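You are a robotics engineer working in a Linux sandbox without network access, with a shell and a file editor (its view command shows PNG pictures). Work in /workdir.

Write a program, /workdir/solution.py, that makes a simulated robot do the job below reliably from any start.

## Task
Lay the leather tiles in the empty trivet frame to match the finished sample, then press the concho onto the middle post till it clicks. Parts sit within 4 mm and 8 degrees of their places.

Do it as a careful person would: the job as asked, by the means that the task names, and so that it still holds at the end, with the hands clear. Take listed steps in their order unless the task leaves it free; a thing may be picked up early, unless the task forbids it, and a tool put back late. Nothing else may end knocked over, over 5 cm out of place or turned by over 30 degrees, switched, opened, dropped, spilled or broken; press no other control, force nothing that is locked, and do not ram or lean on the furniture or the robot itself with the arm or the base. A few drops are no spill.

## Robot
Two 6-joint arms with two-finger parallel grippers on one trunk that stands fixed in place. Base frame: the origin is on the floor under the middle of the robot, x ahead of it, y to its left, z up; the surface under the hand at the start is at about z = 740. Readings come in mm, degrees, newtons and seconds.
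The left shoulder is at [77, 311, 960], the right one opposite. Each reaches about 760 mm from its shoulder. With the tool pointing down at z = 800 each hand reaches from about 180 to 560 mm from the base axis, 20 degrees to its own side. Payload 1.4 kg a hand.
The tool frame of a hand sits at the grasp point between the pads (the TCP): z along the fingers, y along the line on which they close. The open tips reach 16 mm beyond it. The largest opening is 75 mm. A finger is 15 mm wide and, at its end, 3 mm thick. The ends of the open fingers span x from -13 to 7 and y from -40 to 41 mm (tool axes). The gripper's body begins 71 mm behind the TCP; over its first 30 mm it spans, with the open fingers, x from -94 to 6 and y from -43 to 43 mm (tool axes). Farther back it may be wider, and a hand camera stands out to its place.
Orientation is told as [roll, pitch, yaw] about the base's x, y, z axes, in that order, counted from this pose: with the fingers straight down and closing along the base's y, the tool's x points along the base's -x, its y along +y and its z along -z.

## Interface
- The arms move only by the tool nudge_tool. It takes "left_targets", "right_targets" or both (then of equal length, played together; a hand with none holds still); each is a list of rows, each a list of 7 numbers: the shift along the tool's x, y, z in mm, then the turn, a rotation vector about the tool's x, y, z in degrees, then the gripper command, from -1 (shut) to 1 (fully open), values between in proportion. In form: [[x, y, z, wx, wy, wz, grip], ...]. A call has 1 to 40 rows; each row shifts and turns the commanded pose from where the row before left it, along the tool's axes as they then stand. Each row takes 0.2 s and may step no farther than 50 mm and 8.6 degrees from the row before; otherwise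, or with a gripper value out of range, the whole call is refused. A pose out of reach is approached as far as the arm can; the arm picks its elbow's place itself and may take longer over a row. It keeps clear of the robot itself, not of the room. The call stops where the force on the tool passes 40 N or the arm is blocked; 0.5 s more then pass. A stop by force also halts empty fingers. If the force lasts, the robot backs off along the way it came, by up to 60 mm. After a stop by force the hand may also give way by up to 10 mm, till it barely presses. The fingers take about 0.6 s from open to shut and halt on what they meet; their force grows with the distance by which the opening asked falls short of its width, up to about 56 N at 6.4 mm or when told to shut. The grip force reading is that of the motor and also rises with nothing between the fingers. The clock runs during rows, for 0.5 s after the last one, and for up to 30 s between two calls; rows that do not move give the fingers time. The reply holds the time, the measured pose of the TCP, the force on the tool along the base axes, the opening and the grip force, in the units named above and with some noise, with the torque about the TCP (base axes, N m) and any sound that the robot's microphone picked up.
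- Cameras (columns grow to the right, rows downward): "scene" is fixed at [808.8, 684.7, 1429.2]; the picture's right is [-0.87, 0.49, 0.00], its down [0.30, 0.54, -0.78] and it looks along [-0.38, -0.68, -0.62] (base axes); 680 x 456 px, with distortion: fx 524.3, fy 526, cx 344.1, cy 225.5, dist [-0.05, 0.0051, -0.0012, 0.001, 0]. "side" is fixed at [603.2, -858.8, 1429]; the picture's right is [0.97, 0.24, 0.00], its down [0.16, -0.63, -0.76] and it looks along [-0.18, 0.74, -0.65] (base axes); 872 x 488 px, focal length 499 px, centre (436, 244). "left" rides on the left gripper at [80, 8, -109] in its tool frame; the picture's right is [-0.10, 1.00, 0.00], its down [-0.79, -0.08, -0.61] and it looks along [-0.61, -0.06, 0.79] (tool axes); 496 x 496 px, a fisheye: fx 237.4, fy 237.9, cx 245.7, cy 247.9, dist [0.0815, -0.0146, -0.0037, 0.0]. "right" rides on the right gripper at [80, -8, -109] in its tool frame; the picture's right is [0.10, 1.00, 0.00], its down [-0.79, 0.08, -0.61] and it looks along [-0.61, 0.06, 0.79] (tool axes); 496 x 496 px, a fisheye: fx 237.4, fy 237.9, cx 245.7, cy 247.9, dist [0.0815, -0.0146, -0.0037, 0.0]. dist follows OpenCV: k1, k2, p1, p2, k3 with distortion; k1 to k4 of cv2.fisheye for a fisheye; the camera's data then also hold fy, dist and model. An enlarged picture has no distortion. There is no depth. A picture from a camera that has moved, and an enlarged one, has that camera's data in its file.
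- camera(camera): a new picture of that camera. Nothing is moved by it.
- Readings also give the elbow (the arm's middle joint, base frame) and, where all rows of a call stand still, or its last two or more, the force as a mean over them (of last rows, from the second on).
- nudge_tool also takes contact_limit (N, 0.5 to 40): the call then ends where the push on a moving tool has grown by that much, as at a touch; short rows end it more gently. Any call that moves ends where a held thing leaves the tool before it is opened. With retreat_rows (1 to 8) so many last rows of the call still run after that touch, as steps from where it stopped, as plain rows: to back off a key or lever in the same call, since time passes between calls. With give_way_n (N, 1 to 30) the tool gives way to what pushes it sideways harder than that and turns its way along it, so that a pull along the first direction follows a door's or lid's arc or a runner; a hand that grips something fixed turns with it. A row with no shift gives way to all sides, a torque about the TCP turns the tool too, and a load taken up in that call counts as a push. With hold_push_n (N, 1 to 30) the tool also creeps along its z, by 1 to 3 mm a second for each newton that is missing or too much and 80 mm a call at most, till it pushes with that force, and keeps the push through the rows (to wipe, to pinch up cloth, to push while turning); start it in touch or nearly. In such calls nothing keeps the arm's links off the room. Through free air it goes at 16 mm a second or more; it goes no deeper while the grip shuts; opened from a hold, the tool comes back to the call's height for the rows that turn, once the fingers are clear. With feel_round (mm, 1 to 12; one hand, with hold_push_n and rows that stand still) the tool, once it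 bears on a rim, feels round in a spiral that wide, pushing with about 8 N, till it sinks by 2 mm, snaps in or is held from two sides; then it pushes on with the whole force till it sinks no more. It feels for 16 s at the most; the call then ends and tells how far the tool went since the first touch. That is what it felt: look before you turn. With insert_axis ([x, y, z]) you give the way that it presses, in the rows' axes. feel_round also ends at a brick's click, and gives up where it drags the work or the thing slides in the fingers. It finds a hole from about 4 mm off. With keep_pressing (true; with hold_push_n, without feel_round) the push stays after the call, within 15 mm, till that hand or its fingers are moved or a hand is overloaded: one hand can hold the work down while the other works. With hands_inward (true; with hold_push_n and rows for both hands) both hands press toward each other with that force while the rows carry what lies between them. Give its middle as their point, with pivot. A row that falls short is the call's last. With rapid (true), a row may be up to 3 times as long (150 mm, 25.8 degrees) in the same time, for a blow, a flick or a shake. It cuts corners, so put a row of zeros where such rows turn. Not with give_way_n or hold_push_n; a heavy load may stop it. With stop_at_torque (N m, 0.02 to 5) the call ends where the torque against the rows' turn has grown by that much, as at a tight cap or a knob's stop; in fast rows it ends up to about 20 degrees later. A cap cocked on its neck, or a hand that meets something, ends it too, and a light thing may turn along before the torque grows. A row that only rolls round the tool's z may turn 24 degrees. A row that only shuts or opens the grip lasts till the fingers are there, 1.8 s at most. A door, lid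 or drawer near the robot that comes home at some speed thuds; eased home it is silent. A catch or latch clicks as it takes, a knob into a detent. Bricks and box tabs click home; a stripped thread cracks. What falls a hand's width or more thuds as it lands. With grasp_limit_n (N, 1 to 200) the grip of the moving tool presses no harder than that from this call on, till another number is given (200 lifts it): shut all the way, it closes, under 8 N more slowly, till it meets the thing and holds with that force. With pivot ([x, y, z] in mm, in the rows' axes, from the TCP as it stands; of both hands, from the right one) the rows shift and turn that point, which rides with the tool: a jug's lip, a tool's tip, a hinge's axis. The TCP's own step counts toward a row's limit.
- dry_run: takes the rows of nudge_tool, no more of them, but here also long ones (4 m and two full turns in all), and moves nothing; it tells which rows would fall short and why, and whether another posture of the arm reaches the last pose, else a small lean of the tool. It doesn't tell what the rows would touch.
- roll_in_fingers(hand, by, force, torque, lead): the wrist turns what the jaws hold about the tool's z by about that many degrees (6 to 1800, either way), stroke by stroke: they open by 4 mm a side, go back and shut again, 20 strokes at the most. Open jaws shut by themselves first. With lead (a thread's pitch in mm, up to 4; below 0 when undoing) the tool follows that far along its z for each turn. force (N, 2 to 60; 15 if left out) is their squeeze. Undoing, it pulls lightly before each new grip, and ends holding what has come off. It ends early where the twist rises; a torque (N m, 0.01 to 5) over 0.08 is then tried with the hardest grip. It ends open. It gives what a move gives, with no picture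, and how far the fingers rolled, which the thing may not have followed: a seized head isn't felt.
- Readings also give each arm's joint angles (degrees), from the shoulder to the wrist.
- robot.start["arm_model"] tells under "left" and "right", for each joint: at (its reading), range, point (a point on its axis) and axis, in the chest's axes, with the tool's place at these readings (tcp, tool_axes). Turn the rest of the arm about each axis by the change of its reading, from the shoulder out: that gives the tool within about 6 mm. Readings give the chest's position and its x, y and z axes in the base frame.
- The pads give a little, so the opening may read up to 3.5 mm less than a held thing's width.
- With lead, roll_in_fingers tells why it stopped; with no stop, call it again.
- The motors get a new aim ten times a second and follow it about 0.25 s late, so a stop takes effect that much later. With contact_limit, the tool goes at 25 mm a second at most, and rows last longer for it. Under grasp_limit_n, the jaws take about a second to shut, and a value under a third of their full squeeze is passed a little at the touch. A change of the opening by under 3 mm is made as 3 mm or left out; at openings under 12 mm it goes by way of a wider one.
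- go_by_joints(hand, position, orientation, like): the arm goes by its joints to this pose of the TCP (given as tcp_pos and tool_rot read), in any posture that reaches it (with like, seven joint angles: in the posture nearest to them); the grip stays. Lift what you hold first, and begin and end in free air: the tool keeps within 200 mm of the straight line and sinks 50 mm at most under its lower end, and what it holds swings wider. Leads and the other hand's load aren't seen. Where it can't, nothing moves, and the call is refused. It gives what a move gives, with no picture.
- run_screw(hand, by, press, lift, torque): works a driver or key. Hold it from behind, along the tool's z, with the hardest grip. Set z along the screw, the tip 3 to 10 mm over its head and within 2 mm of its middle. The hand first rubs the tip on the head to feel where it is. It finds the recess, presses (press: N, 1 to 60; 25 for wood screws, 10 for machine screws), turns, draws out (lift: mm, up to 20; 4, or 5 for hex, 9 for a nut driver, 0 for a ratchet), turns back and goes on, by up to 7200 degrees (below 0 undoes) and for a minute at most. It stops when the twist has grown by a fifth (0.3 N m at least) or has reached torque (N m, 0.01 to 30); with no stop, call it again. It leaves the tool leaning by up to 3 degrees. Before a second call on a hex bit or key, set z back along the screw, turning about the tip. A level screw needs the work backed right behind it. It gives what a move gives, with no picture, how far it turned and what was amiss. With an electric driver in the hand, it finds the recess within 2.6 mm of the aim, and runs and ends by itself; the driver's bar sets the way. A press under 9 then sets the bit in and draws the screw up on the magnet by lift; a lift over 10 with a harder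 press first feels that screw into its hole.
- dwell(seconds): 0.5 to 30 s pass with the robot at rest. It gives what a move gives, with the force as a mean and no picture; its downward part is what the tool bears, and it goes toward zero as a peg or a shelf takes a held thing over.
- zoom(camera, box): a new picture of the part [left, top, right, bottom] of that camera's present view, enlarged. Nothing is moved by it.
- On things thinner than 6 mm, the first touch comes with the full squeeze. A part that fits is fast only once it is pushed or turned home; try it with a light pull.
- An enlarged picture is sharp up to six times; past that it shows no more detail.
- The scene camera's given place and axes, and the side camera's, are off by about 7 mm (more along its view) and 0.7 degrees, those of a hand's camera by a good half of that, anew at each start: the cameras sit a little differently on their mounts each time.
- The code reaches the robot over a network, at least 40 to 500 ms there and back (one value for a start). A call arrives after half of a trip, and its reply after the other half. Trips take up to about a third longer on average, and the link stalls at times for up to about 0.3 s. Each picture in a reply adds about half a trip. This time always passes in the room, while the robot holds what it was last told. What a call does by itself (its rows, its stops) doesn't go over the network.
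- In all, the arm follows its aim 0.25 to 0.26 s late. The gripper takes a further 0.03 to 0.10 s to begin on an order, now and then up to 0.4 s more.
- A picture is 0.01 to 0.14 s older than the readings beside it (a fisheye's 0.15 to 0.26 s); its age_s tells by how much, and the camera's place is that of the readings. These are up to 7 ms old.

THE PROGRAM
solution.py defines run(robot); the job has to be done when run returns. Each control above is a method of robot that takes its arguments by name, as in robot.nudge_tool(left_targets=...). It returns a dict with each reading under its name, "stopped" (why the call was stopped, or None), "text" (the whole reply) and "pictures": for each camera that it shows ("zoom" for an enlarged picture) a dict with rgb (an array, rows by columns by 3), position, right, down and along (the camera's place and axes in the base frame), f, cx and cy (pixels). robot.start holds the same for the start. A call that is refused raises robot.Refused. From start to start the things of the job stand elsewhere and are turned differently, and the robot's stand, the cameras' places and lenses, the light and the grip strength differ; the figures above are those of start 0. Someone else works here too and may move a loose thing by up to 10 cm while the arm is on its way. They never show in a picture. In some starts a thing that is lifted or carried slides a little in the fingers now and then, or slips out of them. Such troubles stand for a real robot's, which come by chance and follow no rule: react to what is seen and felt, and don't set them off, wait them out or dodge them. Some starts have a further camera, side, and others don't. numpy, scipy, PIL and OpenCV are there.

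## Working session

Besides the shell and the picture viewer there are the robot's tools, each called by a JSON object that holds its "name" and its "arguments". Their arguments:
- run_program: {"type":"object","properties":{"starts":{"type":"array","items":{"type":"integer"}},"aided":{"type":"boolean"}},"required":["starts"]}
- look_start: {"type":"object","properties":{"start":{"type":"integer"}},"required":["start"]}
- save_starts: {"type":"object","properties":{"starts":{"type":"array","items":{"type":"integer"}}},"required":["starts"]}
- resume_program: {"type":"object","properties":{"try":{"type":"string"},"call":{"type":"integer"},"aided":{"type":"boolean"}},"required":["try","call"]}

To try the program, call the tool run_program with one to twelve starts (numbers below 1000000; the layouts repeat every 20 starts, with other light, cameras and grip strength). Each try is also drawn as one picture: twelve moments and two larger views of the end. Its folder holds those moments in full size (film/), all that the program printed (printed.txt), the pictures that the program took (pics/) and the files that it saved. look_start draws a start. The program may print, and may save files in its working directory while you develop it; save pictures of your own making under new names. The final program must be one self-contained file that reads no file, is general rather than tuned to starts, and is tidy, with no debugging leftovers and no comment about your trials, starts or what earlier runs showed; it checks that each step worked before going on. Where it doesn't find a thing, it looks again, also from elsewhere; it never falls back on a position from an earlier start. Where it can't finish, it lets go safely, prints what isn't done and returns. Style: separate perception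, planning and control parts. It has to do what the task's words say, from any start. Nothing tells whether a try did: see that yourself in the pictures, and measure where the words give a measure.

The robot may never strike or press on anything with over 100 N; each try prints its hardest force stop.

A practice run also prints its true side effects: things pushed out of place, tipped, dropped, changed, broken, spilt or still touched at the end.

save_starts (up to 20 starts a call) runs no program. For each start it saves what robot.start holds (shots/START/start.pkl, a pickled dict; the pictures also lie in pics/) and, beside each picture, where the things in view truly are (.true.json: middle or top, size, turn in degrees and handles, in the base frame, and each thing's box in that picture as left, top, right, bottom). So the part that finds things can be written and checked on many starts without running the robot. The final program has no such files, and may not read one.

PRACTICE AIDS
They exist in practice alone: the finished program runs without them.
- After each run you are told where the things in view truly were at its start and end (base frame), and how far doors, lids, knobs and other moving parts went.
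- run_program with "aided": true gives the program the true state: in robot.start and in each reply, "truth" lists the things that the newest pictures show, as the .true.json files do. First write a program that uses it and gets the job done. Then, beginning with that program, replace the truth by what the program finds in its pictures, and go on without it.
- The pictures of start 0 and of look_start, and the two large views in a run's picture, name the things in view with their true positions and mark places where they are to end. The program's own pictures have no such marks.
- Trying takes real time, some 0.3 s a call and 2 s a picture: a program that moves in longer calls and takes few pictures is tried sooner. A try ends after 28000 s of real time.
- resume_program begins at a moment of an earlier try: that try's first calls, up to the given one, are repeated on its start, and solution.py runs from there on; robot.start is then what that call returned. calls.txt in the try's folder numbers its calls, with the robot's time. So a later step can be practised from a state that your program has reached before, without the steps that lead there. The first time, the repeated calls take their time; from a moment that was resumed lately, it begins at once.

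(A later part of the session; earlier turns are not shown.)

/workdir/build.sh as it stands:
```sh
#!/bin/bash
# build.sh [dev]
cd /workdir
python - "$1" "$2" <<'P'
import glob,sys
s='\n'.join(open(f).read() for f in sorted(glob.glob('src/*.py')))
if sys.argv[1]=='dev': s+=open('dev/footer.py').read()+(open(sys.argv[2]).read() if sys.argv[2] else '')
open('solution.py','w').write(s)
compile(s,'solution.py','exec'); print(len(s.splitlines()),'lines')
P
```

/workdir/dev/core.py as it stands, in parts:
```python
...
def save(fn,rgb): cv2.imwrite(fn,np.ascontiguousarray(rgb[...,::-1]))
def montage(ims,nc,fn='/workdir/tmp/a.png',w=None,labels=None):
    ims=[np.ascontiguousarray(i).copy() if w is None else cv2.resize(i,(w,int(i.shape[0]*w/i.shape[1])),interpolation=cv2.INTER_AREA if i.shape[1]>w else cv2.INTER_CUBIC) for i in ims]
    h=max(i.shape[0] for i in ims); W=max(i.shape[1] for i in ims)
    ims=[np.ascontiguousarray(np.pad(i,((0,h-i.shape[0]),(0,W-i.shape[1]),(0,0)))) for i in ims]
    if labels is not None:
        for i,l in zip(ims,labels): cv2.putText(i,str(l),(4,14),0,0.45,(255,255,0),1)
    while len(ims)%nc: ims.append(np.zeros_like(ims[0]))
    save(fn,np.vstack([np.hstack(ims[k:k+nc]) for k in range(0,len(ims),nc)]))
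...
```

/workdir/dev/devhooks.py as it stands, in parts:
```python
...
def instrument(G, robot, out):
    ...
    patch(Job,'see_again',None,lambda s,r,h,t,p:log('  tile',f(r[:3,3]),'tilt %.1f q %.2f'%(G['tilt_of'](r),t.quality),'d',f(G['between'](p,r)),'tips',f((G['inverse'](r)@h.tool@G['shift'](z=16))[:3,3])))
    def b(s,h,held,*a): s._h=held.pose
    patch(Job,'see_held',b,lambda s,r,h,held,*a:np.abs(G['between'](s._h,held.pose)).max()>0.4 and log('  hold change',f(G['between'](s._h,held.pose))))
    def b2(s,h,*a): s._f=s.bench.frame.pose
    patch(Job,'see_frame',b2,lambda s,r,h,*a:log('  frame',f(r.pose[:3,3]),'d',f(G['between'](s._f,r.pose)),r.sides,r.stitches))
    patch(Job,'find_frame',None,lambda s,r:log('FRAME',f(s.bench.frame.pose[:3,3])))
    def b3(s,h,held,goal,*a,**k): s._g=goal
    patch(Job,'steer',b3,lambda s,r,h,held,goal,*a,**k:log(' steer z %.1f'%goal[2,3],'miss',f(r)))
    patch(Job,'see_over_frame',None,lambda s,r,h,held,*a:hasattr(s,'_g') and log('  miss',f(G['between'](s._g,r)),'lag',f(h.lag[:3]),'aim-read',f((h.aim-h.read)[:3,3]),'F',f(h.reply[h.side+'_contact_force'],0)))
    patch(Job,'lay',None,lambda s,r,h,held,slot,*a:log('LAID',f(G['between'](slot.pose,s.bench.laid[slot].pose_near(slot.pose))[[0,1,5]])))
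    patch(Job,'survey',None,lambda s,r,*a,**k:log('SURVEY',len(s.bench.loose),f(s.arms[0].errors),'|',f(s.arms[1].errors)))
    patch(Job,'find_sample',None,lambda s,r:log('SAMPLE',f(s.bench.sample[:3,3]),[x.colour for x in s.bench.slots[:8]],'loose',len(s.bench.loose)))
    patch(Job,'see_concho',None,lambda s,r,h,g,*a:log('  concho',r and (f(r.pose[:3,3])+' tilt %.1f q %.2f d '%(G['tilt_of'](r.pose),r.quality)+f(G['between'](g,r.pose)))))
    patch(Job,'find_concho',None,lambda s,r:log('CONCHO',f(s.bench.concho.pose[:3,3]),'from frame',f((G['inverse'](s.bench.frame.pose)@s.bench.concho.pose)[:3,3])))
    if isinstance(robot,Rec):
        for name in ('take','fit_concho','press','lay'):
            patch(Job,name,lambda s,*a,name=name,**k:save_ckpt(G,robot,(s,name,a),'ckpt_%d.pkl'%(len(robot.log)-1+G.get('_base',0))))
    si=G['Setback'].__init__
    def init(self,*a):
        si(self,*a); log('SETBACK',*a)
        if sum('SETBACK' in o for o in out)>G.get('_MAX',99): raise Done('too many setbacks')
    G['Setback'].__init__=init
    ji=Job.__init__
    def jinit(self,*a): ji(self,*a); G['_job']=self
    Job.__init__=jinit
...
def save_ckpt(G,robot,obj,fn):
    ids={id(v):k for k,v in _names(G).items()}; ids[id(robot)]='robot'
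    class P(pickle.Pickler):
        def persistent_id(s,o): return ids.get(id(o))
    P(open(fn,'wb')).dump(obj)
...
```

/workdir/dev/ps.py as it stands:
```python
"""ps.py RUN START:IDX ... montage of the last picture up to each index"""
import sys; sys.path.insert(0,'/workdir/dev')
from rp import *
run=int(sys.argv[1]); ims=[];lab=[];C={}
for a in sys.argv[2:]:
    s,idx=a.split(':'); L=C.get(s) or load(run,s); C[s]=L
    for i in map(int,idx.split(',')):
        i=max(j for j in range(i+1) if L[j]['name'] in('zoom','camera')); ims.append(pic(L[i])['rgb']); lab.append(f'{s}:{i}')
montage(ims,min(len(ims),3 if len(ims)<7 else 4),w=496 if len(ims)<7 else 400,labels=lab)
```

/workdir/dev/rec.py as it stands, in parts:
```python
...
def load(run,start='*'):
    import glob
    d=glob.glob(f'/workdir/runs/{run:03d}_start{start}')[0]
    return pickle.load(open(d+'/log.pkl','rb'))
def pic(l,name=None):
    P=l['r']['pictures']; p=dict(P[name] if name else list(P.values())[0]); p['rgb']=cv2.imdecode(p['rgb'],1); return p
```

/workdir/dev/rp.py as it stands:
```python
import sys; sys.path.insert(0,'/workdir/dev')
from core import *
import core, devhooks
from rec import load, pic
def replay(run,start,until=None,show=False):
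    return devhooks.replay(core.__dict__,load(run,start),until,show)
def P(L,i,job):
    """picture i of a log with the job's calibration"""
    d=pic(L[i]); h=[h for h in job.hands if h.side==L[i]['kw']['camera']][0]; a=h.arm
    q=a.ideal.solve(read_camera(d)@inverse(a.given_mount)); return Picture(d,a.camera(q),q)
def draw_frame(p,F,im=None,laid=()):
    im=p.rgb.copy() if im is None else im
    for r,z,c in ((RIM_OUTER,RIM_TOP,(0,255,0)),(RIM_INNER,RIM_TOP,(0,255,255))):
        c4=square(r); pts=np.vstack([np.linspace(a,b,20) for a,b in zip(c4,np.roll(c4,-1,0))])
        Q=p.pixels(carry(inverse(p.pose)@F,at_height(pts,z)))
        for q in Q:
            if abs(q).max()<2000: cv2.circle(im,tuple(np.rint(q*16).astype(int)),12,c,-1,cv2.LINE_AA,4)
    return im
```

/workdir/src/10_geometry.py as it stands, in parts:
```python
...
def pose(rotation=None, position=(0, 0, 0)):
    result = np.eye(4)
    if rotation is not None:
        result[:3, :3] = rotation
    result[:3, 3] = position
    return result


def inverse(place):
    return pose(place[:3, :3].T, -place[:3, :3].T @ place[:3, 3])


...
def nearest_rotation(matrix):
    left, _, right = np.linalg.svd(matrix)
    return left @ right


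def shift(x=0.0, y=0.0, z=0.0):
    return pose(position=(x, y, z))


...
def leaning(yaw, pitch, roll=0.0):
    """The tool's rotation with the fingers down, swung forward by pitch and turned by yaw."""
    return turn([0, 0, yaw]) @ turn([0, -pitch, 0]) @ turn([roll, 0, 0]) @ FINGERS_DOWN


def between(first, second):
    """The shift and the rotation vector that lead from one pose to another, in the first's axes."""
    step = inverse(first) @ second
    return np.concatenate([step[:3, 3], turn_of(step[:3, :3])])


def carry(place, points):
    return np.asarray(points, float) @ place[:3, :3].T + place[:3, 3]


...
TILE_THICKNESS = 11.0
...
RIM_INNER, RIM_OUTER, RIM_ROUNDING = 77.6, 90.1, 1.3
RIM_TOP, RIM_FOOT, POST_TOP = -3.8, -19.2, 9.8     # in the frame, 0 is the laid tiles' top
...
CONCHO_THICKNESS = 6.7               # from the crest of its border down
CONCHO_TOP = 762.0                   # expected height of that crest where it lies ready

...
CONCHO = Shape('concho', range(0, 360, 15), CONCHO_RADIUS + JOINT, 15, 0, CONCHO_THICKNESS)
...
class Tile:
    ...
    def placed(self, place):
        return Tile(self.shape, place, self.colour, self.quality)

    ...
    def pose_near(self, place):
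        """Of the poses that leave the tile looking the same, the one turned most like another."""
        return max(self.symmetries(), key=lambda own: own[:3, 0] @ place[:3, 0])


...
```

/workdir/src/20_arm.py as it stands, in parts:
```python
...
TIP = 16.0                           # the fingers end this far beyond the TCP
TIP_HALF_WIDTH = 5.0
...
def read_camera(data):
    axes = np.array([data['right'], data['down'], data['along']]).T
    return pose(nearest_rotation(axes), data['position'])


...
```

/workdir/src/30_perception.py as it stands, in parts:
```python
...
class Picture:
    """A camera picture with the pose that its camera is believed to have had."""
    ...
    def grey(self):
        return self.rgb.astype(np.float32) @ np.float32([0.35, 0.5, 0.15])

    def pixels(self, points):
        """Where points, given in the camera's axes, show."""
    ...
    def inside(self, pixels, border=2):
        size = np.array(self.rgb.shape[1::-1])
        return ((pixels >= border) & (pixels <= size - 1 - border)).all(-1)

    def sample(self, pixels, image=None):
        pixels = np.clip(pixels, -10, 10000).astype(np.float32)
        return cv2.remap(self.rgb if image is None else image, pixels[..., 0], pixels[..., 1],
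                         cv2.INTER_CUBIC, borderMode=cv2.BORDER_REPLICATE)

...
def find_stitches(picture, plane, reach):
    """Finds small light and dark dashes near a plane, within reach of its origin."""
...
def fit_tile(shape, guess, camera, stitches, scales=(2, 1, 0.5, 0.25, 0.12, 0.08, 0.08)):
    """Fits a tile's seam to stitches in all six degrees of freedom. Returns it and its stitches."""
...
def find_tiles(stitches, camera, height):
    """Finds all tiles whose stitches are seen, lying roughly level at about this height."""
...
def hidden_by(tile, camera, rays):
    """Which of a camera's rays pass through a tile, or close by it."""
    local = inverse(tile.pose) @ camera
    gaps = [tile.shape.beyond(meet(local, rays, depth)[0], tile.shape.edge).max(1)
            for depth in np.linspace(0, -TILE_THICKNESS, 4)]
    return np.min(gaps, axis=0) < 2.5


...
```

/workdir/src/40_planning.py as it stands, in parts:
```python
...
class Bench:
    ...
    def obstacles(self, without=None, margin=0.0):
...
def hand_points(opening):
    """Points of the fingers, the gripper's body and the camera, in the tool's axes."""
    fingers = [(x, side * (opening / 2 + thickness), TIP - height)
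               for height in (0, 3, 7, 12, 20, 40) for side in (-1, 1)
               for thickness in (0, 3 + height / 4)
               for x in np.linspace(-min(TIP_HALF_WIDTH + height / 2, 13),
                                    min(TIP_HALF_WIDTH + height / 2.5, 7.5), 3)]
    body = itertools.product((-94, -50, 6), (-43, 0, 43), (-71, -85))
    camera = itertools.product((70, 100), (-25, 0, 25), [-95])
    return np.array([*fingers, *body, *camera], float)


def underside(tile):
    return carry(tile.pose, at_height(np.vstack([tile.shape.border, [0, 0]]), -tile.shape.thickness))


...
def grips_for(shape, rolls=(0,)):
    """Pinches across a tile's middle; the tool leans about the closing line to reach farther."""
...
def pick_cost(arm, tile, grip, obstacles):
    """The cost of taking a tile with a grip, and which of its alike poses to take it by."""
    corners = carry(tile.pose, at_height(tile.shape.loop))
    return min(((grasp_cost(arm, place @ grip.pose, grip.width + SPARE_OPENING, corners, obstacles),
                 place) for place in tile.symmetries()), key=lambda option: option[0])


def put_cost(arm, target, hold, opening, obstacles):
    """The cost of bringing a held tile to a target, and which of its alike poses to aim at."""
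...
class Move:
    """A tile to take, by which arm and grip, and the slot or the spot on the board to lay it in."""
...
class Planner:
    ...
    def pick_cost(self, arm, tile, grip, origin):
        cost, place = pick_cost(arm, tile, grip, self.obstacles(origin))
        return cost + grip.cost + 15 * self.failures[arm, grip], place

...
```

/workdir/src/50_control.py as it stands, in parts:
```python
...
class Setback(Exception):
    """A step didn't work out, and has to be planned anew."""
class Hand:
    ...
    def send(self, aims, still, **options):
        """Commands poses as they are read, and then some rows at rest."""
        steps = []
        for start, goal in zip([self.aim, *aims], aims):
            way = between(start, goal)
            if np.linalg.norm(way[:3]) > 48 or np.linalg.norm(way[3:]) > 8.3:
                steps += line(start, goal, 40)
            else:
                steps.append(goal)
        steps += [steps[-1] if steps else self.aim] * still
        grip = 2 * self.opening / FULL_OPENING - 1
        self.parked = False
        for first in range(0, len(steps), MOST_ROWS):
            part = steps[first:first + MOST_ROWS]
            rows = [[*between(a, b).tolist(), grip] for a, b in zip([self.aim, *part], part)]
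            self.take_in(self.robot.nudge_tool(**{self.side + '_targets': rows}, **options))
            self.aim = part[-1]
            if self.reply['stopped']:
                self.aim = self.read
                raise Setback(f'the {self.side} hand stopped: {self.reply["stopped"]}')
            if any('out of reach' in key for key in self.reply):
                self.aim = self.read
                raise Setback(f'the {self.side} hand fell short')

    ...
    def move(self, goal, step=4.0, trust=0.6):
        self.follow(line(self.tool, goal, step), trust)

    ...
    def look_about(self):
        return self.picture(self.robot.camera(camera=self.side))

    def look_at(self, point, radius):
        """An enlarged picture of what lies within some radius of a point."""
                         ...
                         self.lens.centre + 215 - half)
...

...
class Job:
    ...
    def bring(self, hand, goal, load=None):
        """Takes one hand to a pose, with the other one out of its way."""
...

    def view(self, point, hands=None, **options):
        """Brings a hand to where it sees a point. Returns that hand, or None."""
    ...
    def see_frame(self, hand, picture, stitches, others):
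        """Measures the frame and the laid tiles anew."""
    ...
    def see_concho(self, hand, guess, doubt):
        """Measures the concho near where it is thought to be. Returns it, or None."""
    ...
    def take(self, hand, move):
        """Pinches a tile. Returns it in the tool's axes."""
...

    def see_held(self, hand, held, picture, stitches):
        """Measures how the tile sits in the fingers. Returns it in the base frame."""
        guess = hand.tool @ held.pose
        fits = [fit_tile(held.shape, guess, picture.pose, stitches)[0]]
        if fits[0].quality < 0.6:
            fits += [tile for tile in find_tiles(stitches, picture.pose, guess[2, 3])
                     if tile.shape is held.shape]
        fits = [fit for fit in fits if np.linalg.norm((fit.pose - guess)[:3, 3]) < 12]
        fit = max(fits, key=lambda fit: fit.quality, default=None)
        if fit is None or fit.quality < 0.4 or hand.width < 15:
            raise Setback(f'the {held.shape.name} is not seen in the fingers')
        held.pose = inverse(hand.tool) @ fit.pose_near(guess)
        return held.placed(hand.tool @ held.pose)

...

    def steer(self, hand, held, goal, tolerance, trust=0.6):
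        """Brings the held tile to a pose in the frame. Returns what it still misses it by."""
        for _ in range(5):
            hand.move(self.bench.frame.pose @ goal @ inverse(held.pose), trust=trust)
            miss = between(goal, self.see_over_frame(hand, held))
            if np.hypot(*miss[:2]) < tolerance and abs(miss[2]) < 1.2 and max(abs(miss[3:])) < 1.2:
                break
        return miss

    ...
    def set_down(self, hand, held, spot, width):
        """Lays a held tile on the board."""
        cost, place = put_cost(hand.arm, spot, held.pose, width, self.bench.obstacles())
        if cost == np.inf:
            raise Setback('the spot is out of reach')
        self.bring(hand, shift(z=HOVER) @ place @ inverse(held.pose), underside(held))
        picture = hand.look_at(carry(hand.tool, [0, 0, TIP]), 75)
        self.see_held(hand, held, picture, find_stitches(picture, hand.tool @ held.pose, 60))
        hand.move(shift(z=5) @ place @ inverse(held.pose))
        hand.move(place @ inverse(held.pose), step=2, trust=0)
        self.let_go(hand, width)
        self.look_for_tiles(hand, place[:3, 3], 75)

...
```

View /workdir/tmp/a.png

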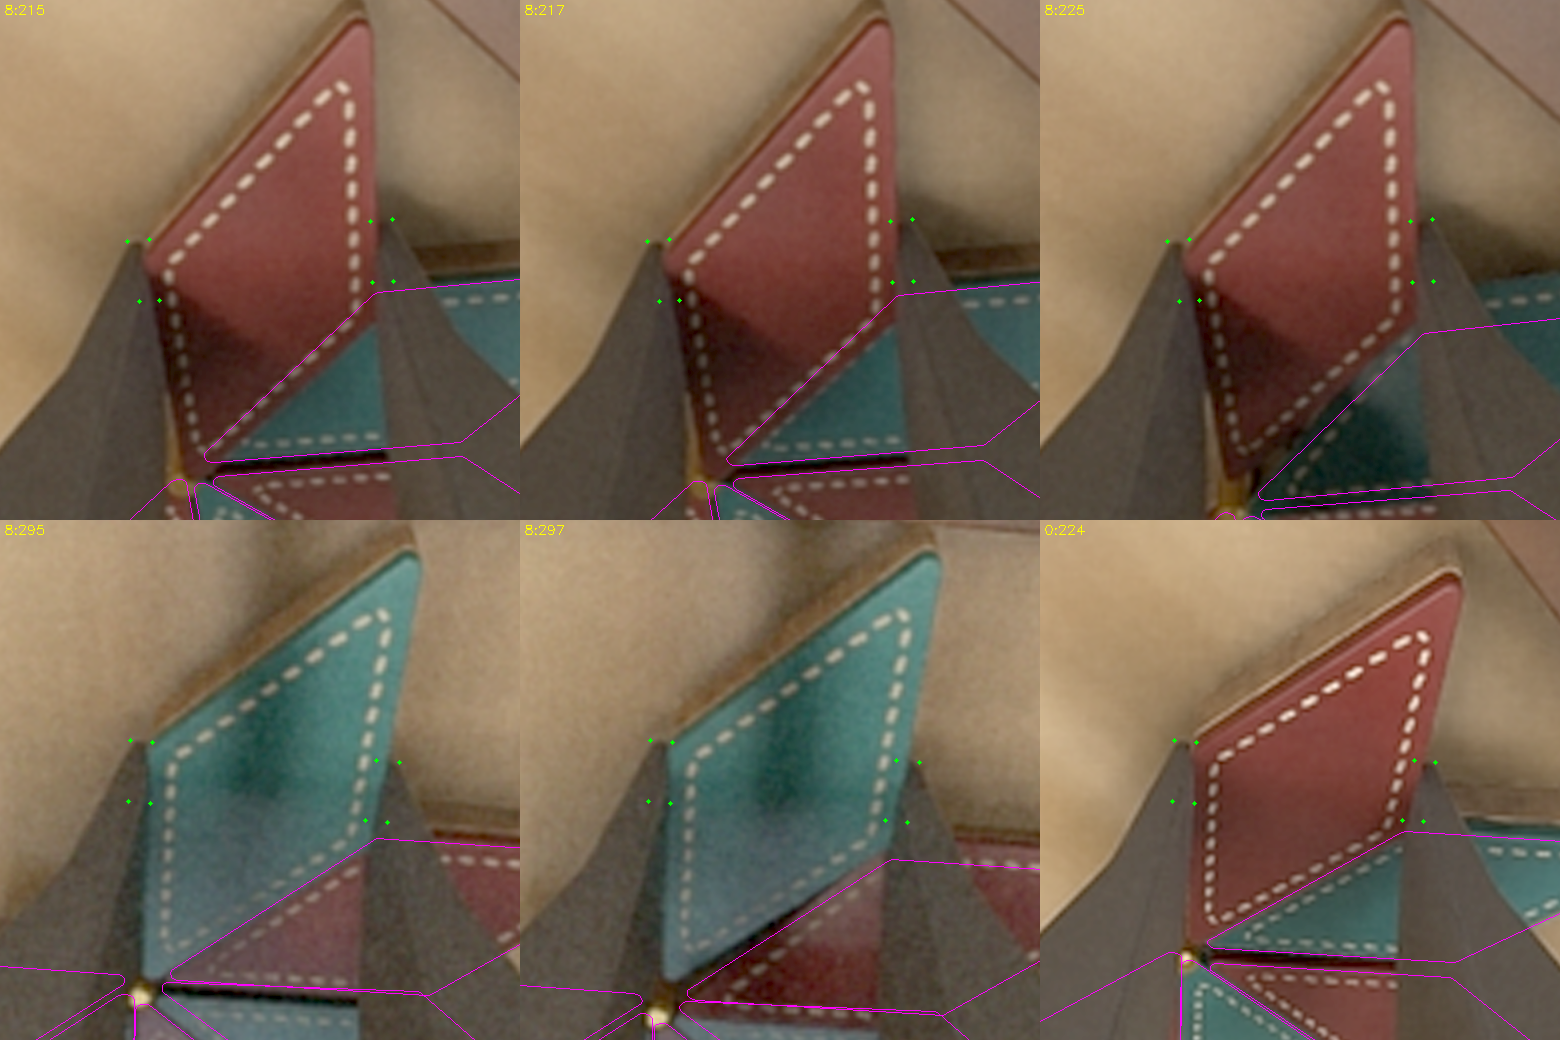

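```bash
cd /workdir && cat > tmp/c7.py <<'E'
import sys; sys.path.insert(0,'/workdir/dev')
from rp import *
ims=[];lab=[]
def edges(p,im,box):
    x,z0,z1=box
    for z,c in ((z0,(0,255,0)),(z1,(255,0,255))):
        pts=carry(inverse(p.pose),[(x,y,z) for y in range(-520,521,8)]); pts=pts[pts[:,2]>10]
        for q in p.pixels(pts):
            if abs(q).max()<3000: cv2.circle(im,tuple(np.rint(q).astype(int)),1,c,-1)
for s,idx in ((3,(14,47,80,83,281,285)),(0,(47,82,89))):
    L=load(13,s); job=replay(13,s,90)
    for i in idx:
        i=max(j for j in range(i+1) if L[j]['name'] in('zoom','camera'))
        p=P(L,i,job); im=np.clip(255*(p.rgb/255.)**0.6,0,255).astype(np.uint8); edges(p,im,(175,793,857)); ims.append(im); lab.append(f'{s}:{i} {p.pose[:3,3].round()}')
L=load(12,12)
for i in (357,401):
    d=pic(L[i]); p=Picture(d,read_camera(d)); im=np.clip(255*(p.rgb/255.)**0.6,0,255).astype(np.uint8); edges(p,im,(175,793,857)); ims.append(im); lab.append(f'12:{i} {p.pose[:3,3].round()}')
montage(ims,4,w=400,labels=lab)
E
python tmp/c7.py
```

```text
(no output)
```

View /workdir/tmp/a.png

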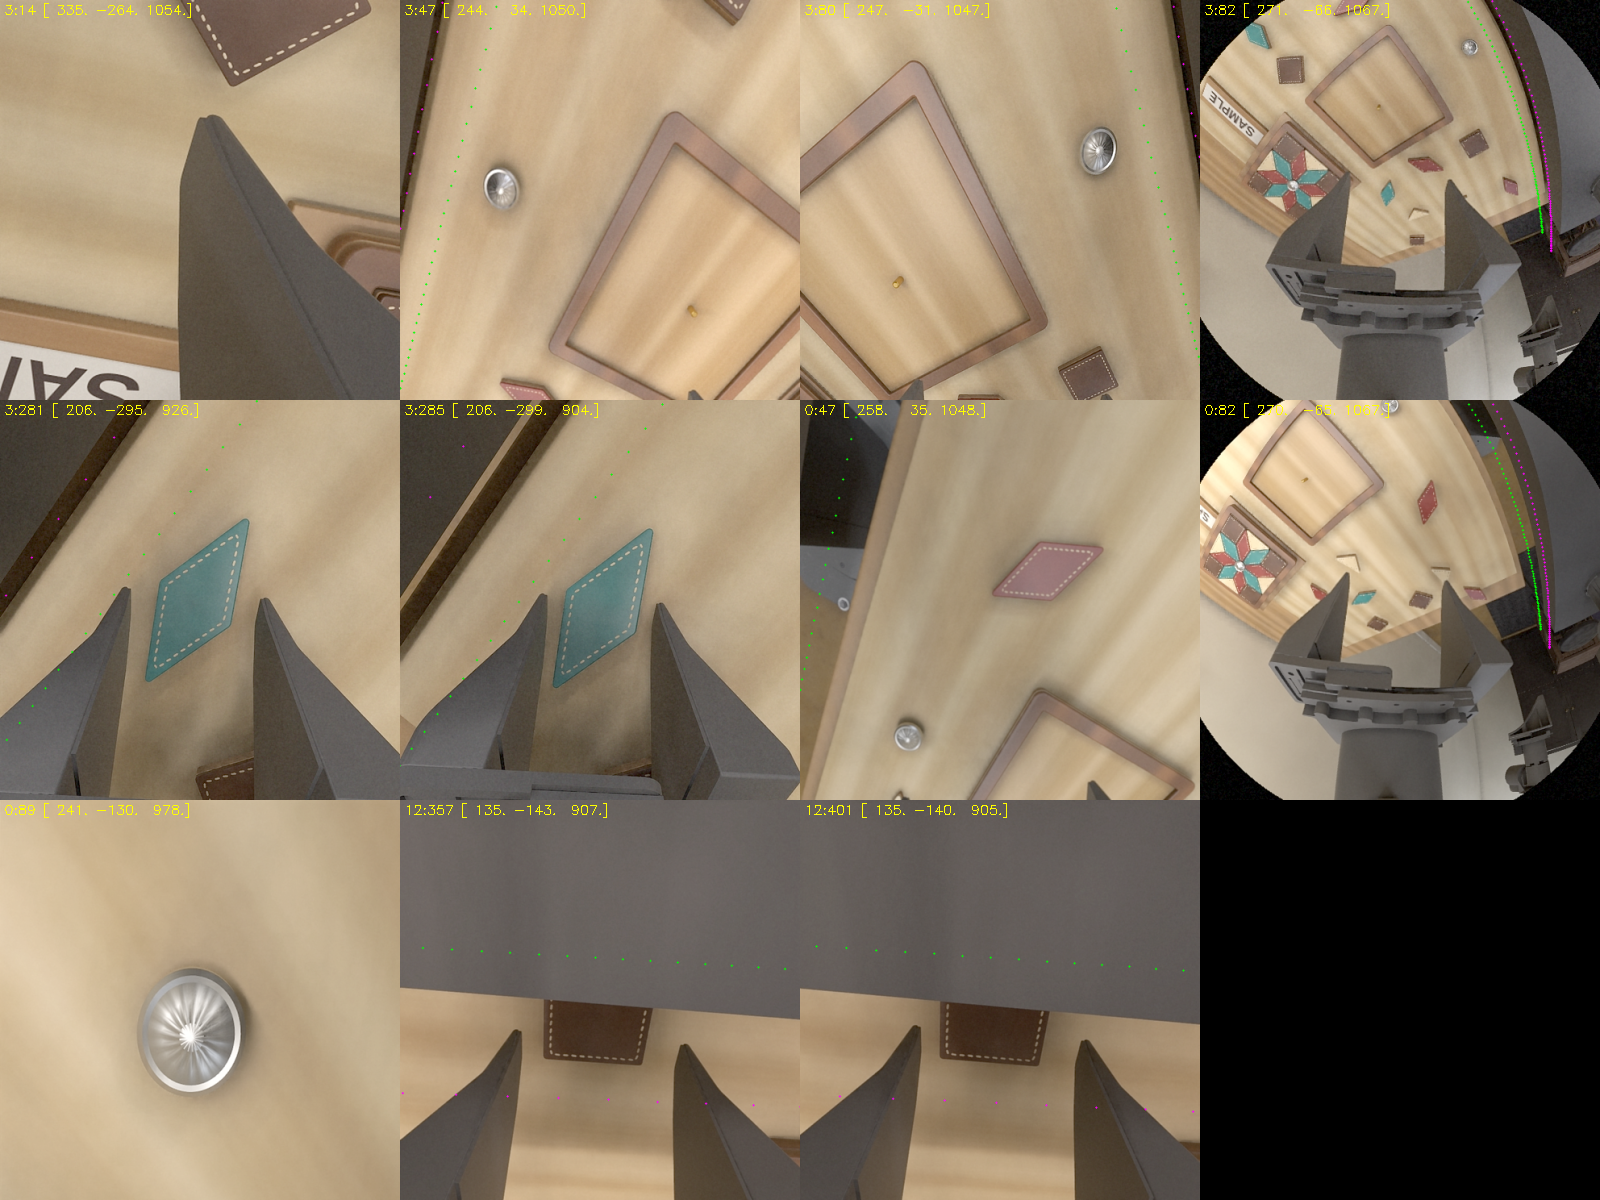

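```bash
cd /workdir && cat > tmp/c8.py <<'E'
import sys; sys.path.insert(0,'/workdir/dev')
from rp import *
Ps=[]
for s,idx in ((3,(47,80,82,281,285)),(0,(82,))):
    L=load(13,s); job=replay(13,s,90)
    for i in idx: Ps.append(P(L,i,job))
L=load(12,12); job=replay(12,12,85)
for i in (357,401): Ps.append(P(L,i,job))
xs=np.arange(130,190,0.5); zs=np.arange(770,880,0.5); ims=[]
for p in Ps:
    g=cv2.GaussianBlur(np.log(p.grey()+8),(0,0),1); acc=0;n=0
    X,Z=np.meshgrid(xs,zs[::-1])
    for y in np.arange(-400,400,10):
        px=p.pixels(carry(inverse(p.pose),np.stack([X,X*0+y,Z],-1))); ok=p.inside(px,6)
        acc=acc+p.sample(px,g)*ok; n=n+ok
    v=(acc/np.maximum(n,1)).astype(np.float32); ims.append(np.hypot(*np.gradient(v))*(n>2))
im=np.dstack([np.clip(sum(ims[k] for k in ks)*3000,0,255) for ks in((6,7),(3,4),(0,1,2,5))]).astype(np.uint8)
im=cv2.resize(im,None,fx=4,fy=4)
for x in range(130,190,10): cv2.putText(im,str(x),((x-130)*8,12),0,0.4,(255,255,255)); im[:,(x-130)*8]=90
for z in range(780,880,10): cv2.putText(im,str(z),(0,(880-z)*8),0,0.4,(255,255,255)); im[(880-z)*8-1]=90
save('tmp/a.png',im)
E
python tmp/c8.py
```

```text
(no output)
```

View /workdir/tmp/a.png

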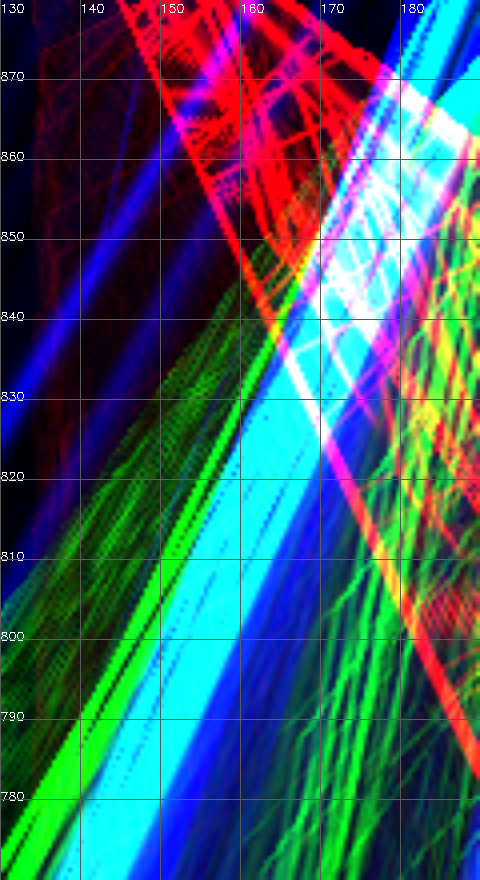

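```bash
cd /workdir && cat > dev/ed.py <<'E'
def sub(p,a,b,n=1):
    p='/workdir/'+{'g':'src/10_geometry.py','a':'src/20_arm.py','p':'src/30_perception.py','l':'src/40_planning.py','c':'src/50_control.py'}.get(p,p)
    s=open(p).read(); assert s.count(a)>=1,(p,a); open(p,'w').write(s.replace(a,b) if n==0 else s.replace(a,b,n))
def span(p,a,b,new):
    p='/workdir/'+{'g':'src/10_geometry.py','a':'src/20_arm.py','p':'src/30_perception.py','l':'src/40_planning.py','c':'src/50_control.py'}.get(p,p)
    s=open(p).read(); i=s.index(a); j=s.index(b,i+1); open(p,'w').write(s[:i]+new+s[j:])
E
python - <<'E'
import sys; sys.path.insert(0,'/workdir/dev')
from ed import *
sub('p',"np.linspace(0, -TILE_THICKNESS, 4)","np.linspace(0, -tile.shape.thickness, 4)")
sub('l','''               for x in np.linspace(-min(TIP_HALF_WIDTH + height / 2, 13),
                                    min(TIP_HALF_WIDTH + height / 2.5, 7.5), 3)]''','''               for x in np.linspace(-min(7.5 + height / 3, 13), 7.5, 3)]''')
span('c',"    def see_held(","    def steer(",'''    def see_held(self, hand, held, picture):
        """Measures how a part sits in the fingers. Returns it in the base frame."""
        guess = hand.tool @ held.pose
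        if held.shape is CONCHO:
            fits = [self.see_concho(hand, guess, 4)]
        else:
            stitches = find_stitches(picture, guess, 55)
            fits = [fit_tile(held.shape, guess, picture.pose, stitches)[0]]
            if fits[0].quality < 0.6:
                fits += find_tiles(stitches, picture.pose, guess[2, 3])
        fits = [fit for fit in fits if fit and fit.shape is held.shape and fit.quality > 0.4
                and np.linalg.norm((fit.pose - guess)[:3, 3]) < 12]
        if not fits or hand.width < 15:
            raise Setback(f'the {held.shape.name} is not seen in the fingers')
        held.pose = inverse(hand.tool) @ max(fits, key=lambda fit: fit.quality).pose_near(guess)
        return held.placed(hand.tool @ held.pose)

    def see_over_frame(self, hand, held):
        """Measures the frame and the held part from one pose. Returns the part in the frame."""
        frame = self.bench.frame
        picture = hand.look_at(carry(hand.tool, [25, 0, TIP]), 100)
        part = self.see_held(hand, held, picture)
        self.see_frame(hand, picture, find_stitches(picture, frame.pose, RIM_OUTER + 10), [part])
        return inverse(frame.pose) @ part.pose

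''')
sub('c',"self.see_held(hand, held, picture, find_stitches(picture, hand.tool @ held.pose, 60))","self.see_held(hand, held, picture)")
sub('g',"CONCHO_TOP = 762.0","CONCHO_TOP = 760.0")
E
cat > tmp/x1.py <<'E'
_RESUME=('013_start15',606)
def _resume(job,name,args):
    b=job.bench; R=job.hands[0].robot; np.set_printoptions(suppress=True,precision=1,linewidth=200)
    h=job.view(b.sample[:3,3],distance=220)
    pic=h.look_at(b.sample[:3,3],90); st=find_stitches(pic,b.sample,90)
    ts=[fit_tile(s.shape,b.sample@s.pose,pic.pose,st)[0] for s in b.slots[:8]]
    S=b.sample.copy(); S[:3,3]=np.mean([t.pose[:3,3] for t in ts],0); S[:3,:3]=nearest_rotation(sum((t.pose@inverse(s.pose))[:3,:3] for t,s in zip(ts,b.slots)))
    c=job.see_concho(h,S@shift(z=7),5); print('sample concho',c and between(S,c.pose))
    opts=[]
    for a in job.arms:
        for g in grips_for(CONCHO):
            cost,pl=pick_cost(a,b.concho,g,b.obstacles(b.concho))
            cost+=g.cost+put_cost(a,Tile(CONCHO,b.frame.pose@shift(z=7)),inverse(g.pose),g.width,b.obstacles())[0]
            opts.append(Move(cost,a,b.concho,pl,g))
    m=min(opts,key=lambda m:m.cost); h=job.hands[job.arms.index(m.arm)]
    m.slot=b.slots[0]
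    held=job.take(h,m); print('width',h.width)
    for yaw in (90,0):
        rows=[];cur=h.read
        for T in [pose(leaning(-yaw*h.outward,0),(260,100*h.outward,790))]+[pose(leaning(-yaw*h.outward,0),(x,100*h.outward,773)) for x in range(240,140,-4)]:
            rows.append([*between(cur,T).tolist(),-1]); cur=T
        print(yaw,R.dry_run(**{h.side+'_targets':rows})['text'][:700])
    place=put_cost(h.arm,Tile(CONCHO,b.frame.pose@shift(z=7)),held.pose,m.grip.width,b.obstacles())[1]
    goal=inverse(b.frame.pose)@place@shift(z=-7)
    job.bring(h,b.frame.pose@shift(z=30)@goal@inverse(held.pose),underside(held))
    print(between(goal,job.see_over_frame(h,held)))
    print(job.steer(h,held,shift(z=POST_TOP+CONCHO_THICKNESS+3)@goal,0.5))
    _dh.save_ckpt(globals(),R,(job,'x',(h,held,goal)),'ckpt_%d.pkl'%(606+len(R.log)-1))
    h.look_about()
    for z in (16,14,12,10,8,6,3,0,-4):
        h.move(b.frame.pose@shift(z=z)@goal@inverse(held.pose),trust=0)
        print(z,between(goal,job.see_over_frame(h,held)),h.reply[h.side+'_contact_force'],held.pose[:3,3],{k:v for k,v in h.reply.items() if 'sound' in k or 'hear' in k}, 'click' in h.reply['text'])
    print(h.reply['text'][:900])
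E
./build.sh dev tmp/x1.py
```

```text
1644 lines
```

{"name": "resume_program", "arguments": {"try": "013_start15", "call": 606, "aided": true}}

```text
start 15: the program ran to its end; ended at 909 s after 58 calls; force stops 0; side effects: st tile7 is still touched; st concho is still touched; picture: runs/014_start15/film.png
truly, at the start (base frame, mm): leather diamond tile middle [314.0, 197.0, 754.0], turned 44.0 degrees; leather diamond tile middle [296.0, -40.0, 754.0], turned 89.0 degrees; leather diamond tile middle [356.0, -354.0, 754.0], turned -61.0 degrees; leather diamond tile middle [431.0, 448.0, 754.0], turned -142.0 degrees; leather diamond tile middle [265.0, 345.0, 754.0], turned -94.0 degrees; leather diamond tile middle [508.0, -264.0, 754.0], turned 36.0 degrees; leather diamond tile middle [611.0, 205.0, 754.0], turned 166.0 degrees; leather diamond tile middle [357.0, -133.0, 754.0], turned -80.0 degrees; leather triangle tile middle [503.0, 338.0, 754.0], turned -22.0 degrees; leather triangle tile middle [395.0, 222.0, 754.0], turned 161.0 degrees; leather triangle tile middle [429.0, -120.0, 754.0], turned -98.0 degrees; leather triangle tile middle [526.0, -354.0, 754.0], turned 166.0 degrees; leather square tile middle [532.0, 434.0, 754.0], turned -152.0 degrees; leather square tile middle [416.0, 342.0, 754.0], turned -80.0 degrees; leather square tile middle [265.0, -140.0, 754.0], turned -45.0 degrees; leather square tile middle [350.0, -255.0, 754.0], turned -44.0 degrees
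truly, at the end (base frame, mm): leather diamond tile middle [410.0, 83.0, 762.0], turned -67.0 degrees; leather diamond tile middle [442.0, 84.0, 762.0], turned 67.0 degrees; leather diamond tile middle [441.0, 6.0, 762.0], turned 113.0 degrees; leather diamond tile middle [463.0, 28.0, 762.0], turned 159.0 degrees; leather diamond tile middle [386.0, 29.0, 762.0], turned 22.0 degrees; leather diamond tile middle [409.0, 7.0, 762.0], turned 67.0 degrees; leather diamond tile middle [462.0, 62.0, 762.0], turned -157.0 degrees; leather diamond tile middle [388.0, 61.0, 762.0], turned 158.0 degrees; leather triangle tile middle [363.0, 45.0, 762.0], turned 180.0 degrees; leather triangle tile middle [486.0, 46.0, 762.0], turned 0.0 degrees; leather triangle tile middle [425.0, -16.0, 762.0], turned -90.0 degrees; leather triangle tile middle [426.0, 107.0, 762.0], turned 90.0 degrees; leather square tile middle [479.0, 99.0, 762.0], turned 45.0 degrees; leather square tile middle [372.0, 99.0, 762.0], turned -135.0 degrees; leather square tile middle [479.0, -9.0, 762.0], turned -134.0 degrees; leather square tile middle [372.0, -9.0, 762.0], turned 45.0 degrees
sample concho [ 1.7 -0.   4.9 -0.8  1.9 -0. ]
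width 23.3
90 left hand would fall short: row 11, 12, 13, 14, 15, 16, 17, 18, 19, 20, 21, 22, 23, 24, 25, 26 (row 11: the arm would meet the robot's body; short by 5.0 mm and 0.0 degrees; no clear posture reaches the last pose from here)
0 left hand would fall short: row 20, 21, 22, 23, 24, 25, 26 (row 20: the arm would meet the robot's body; short by 4.0 mm and 0.0 degrees; no clear posture reaches the last pose from here)
[ 2.7  0.6 31.1 -0.3  0.3  0.3]
[-0.3 -0.   0.1  0.1  0.  -0.1]
16 [-0.2  0.4 16.1 -0.1  0.  -0.1] [-0.4, 0.7, 0.3] [-0.8 -0.2 10.2] {} False
14 [-0.2  0.5 14.6 -0.1  0.  -0.1] [-0.6, 0.8, -0.4] [-0.7 -0.1 10.1] {} False
12 [-0.2  0.5 13.2  0.1 -0.1 -0.1] [0.7, 1.1, 0.6] [-0.8 -0.2 10.3] {} False
10 [-0.1  1.1 11.4  0.2 -0.1 -0.1] [-0.1, -0.1, 0.2] [-0.8 -0.2 10.3] {} False
8 [-0.3  1.1 10.5 -0.  -0.3 -0.1] [-0.6, -0.4, 2.5] [-0.7 -0.1 10.1] {} False
6 [-0.7  1.1 10.2 -0.8 -4.5 -0.2] [-1.1, 0.9, 6.0] [-0.6 -0.1  9.9] {} False
3 [-2.2  1.2  9.   0.6 -3.4 -0.4] [-0.9, -0.4, 6.2] [ 0.1 -0.   9.5] {} False
0 [-1.6  1.3  9.  -4.4 -2.7 -0. ] [-3.6, -0.1, 10.6] [-0.7  0.1  8.6] {} False
-4 [ -2.8   0.5  10.3   3.2 -12.7   0.9] [-4.2, -4.1, 16.9] [ 0.6 -0.   8.3] {} False
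clock: 908.7
left_tcp_pos: [419.1, 31.6, 789.1]
left_tool_rot: [10.3, 11.8, -117.4]
left_contact_force: [-4.2, -4.1, 16.9]
left_ft_torque: [0.05, 0.32, 0.05]
left_gripper_width: 23.3
left_finger_force: 17.2
left_joint angles: [47.3, 47.0, 0.0, 86.8, 40.3, 104.5, -71.9]
left_elbow: [203.9, 143.0, 1139.9]
right_tcp_pos: [241.3, -502.3, 1001.9]
right_tool_rot: [-1.3, -0.9, 2.1]
right_contact_force: [0.1, 0.0, 0.6]
right_ft_torque: [0.01, -0.01, 0.05]
right_gripper_width: 74.6
right_finger_force: 0.0
right_joint angles: [-41.5, 5.1, 0.0, 94.1, 79.2, 90.3, -43.6]
right_elbow: [92.9, -328.9, 1223.0]
left joints allow a turn about the tool's z of: [40.0, -200.0]
chest position: [-0.4, -0.2, 960.2]
chest axes: [[1.0, 0.0, 0.0003], [0.0, 1.0, 0.0001], [-0.0003, -0.0001, 1.0]]
calls 59 real 37 s
```

```bash
cd /workdir && grep -v frame runs/014_start15/trace.txt | cut -c1-140 | head -24; python dev/ps.py 14 15:3,6,10,30,31,34,43,46,49,52,55,58 ; ls runs/014_start15; head -3 runs/014_start15/calls.txt; tail -2 runs/014_start15/calls.txt
```

```text
[4]   concho 642.0 45.5 804.9 tilt 13.9 q 0.94 d 1.7 -0.0 -2.1 -0.8 1.9 -0.0
[4] TAKE left concho  246 45 758 pitch 0 slot 0 cost 3
[6]   concho 247.4 44.0 760.0 tilt 0.1 q 0.91 d 1.0 0.9 1.6 0.1 -0.2 0.0
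[6]   tile 247.4 44.0 760.0 tilt 0.1 q 0.95 d 1.0 0.9 1.6 0.1 -0.2 0.0 tips -3.0 -1.4 20.1
[8]   concho 246.7 43.7 760.0 tilt 0.3 q 0.90 d 0.3 -0.7 -0.0 0.2 -0.0 0.0
[8]   tile 246.7 43.7 760.0 tilt 0.3 q 0.95 d 0.3 -0.7 -0.0 0.2 -0.0 0.0 tips -0.5 0.4 5.7
[10]   concho 245.9 43.2 760.1 tilt 0.1 q 0.84 d 0.5 -0.8 0.1 -0.1 -0.0 -0.0
[10]   tile 245.9 43.2 760.1 tilt 0.1 q 0.95 d 0.5 -0.8 0.1 -0.1 -0.0 -0.0 tips -0.2 1.5 -5.3
[12]   concho 246.2 43.1 760.3 tilt 0.1 q 0.88 d 0.1 0.3 0.2 -0.1 -0.1 0.0
[12]   tile 246.2 43.1 760.3 tilt 0.1 q 0.95 d 0.1 0.3 0.2 -0.1 -0.1 0.0 tips -0.6 0.1 -5.8
[13]   held w 23.3 of 24.4 F 17.6
[18]   concho 411.6 43.1 799.0 tilt 0.5 q 0.94 d -0.4 -0.1 0.2 -0.1 0.2 0.0
[18]   hold change -0.4 -0.1 0.2 -0.1 0.2 0.0
[18]   miss 61.1 0.8 23.8 -0.5 -0.3 150.3 lag 1.7 3.1 -0.7 aim-read 1.7 3.1 -0.7 F -0 1 -0
[21]   concho 412.3 46.8 787.4 tilt 0.1 q 0.93 d 0.0 0.0 -0.0 0.1 -0.0 -0.0
[21]   miss -0.3 -0.5 -0.1 0.1 0.1 -0.1 lag 1.8 2.3 -0.7 aim-read 1.8 1.8 -0.7 F 1 0 1
[24]   concho 412.3 46.8 787.4 tilt 0.1 q 0.94 d 0.1 -0.0 -0.1 -0.2 -0.1 0.0
[24]   miss -0.2 -0.6 -0.3 -0.1 -0.0 -0.1 lag 2.0 1.9 -0.7 aim-read 2.1 1.6 -0.7 F -0 0 0
[27]   concho 412.2 46.8 787.3 tilt 0.1 q 0.92 d -0.0 0.0 0.0 0.1 0.0 0.0
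[27]   miss -0.3 -0.7 -0.3 -0.1 0.0 -0.1 lag 2.3 1.5 -0.4 aim-read 2.5 1.3 -0.2 F -0 -1 -0
[30]   concho 412.5 46.2 787.7 tilt 0.1 q 0.94 d -0.0 0.0 0.0 0.1 0.0 0.0
[30]   miss -0.3 -0.0 0.1 0.1 0.0 -0.1 lag 2.3 1.5 -0.4 aim-read 2.4 1.4 -0.4 F -1 1 -0
[30]  steer z 19.5 miss -0.3 -0.0 0.1 0.1 0.0 -0.1
[34]   concho 413.0 45.6 784.1 tilt 0.1 q 0.93 d 0.0 -0.0 -0.1 -0.1 -0.1 -0.0
calls.txt
ckpt_610.pkl
ckpt_636.pkl
film
film.png
log.pkl
pics
printed.txt
solution.py
trace.txt
1 5.9 s nudge_tool
2 7.6 s nudge_tool
3 7.8 s zoom
663 908.9 s zoom
664 909.1 s zoom
```

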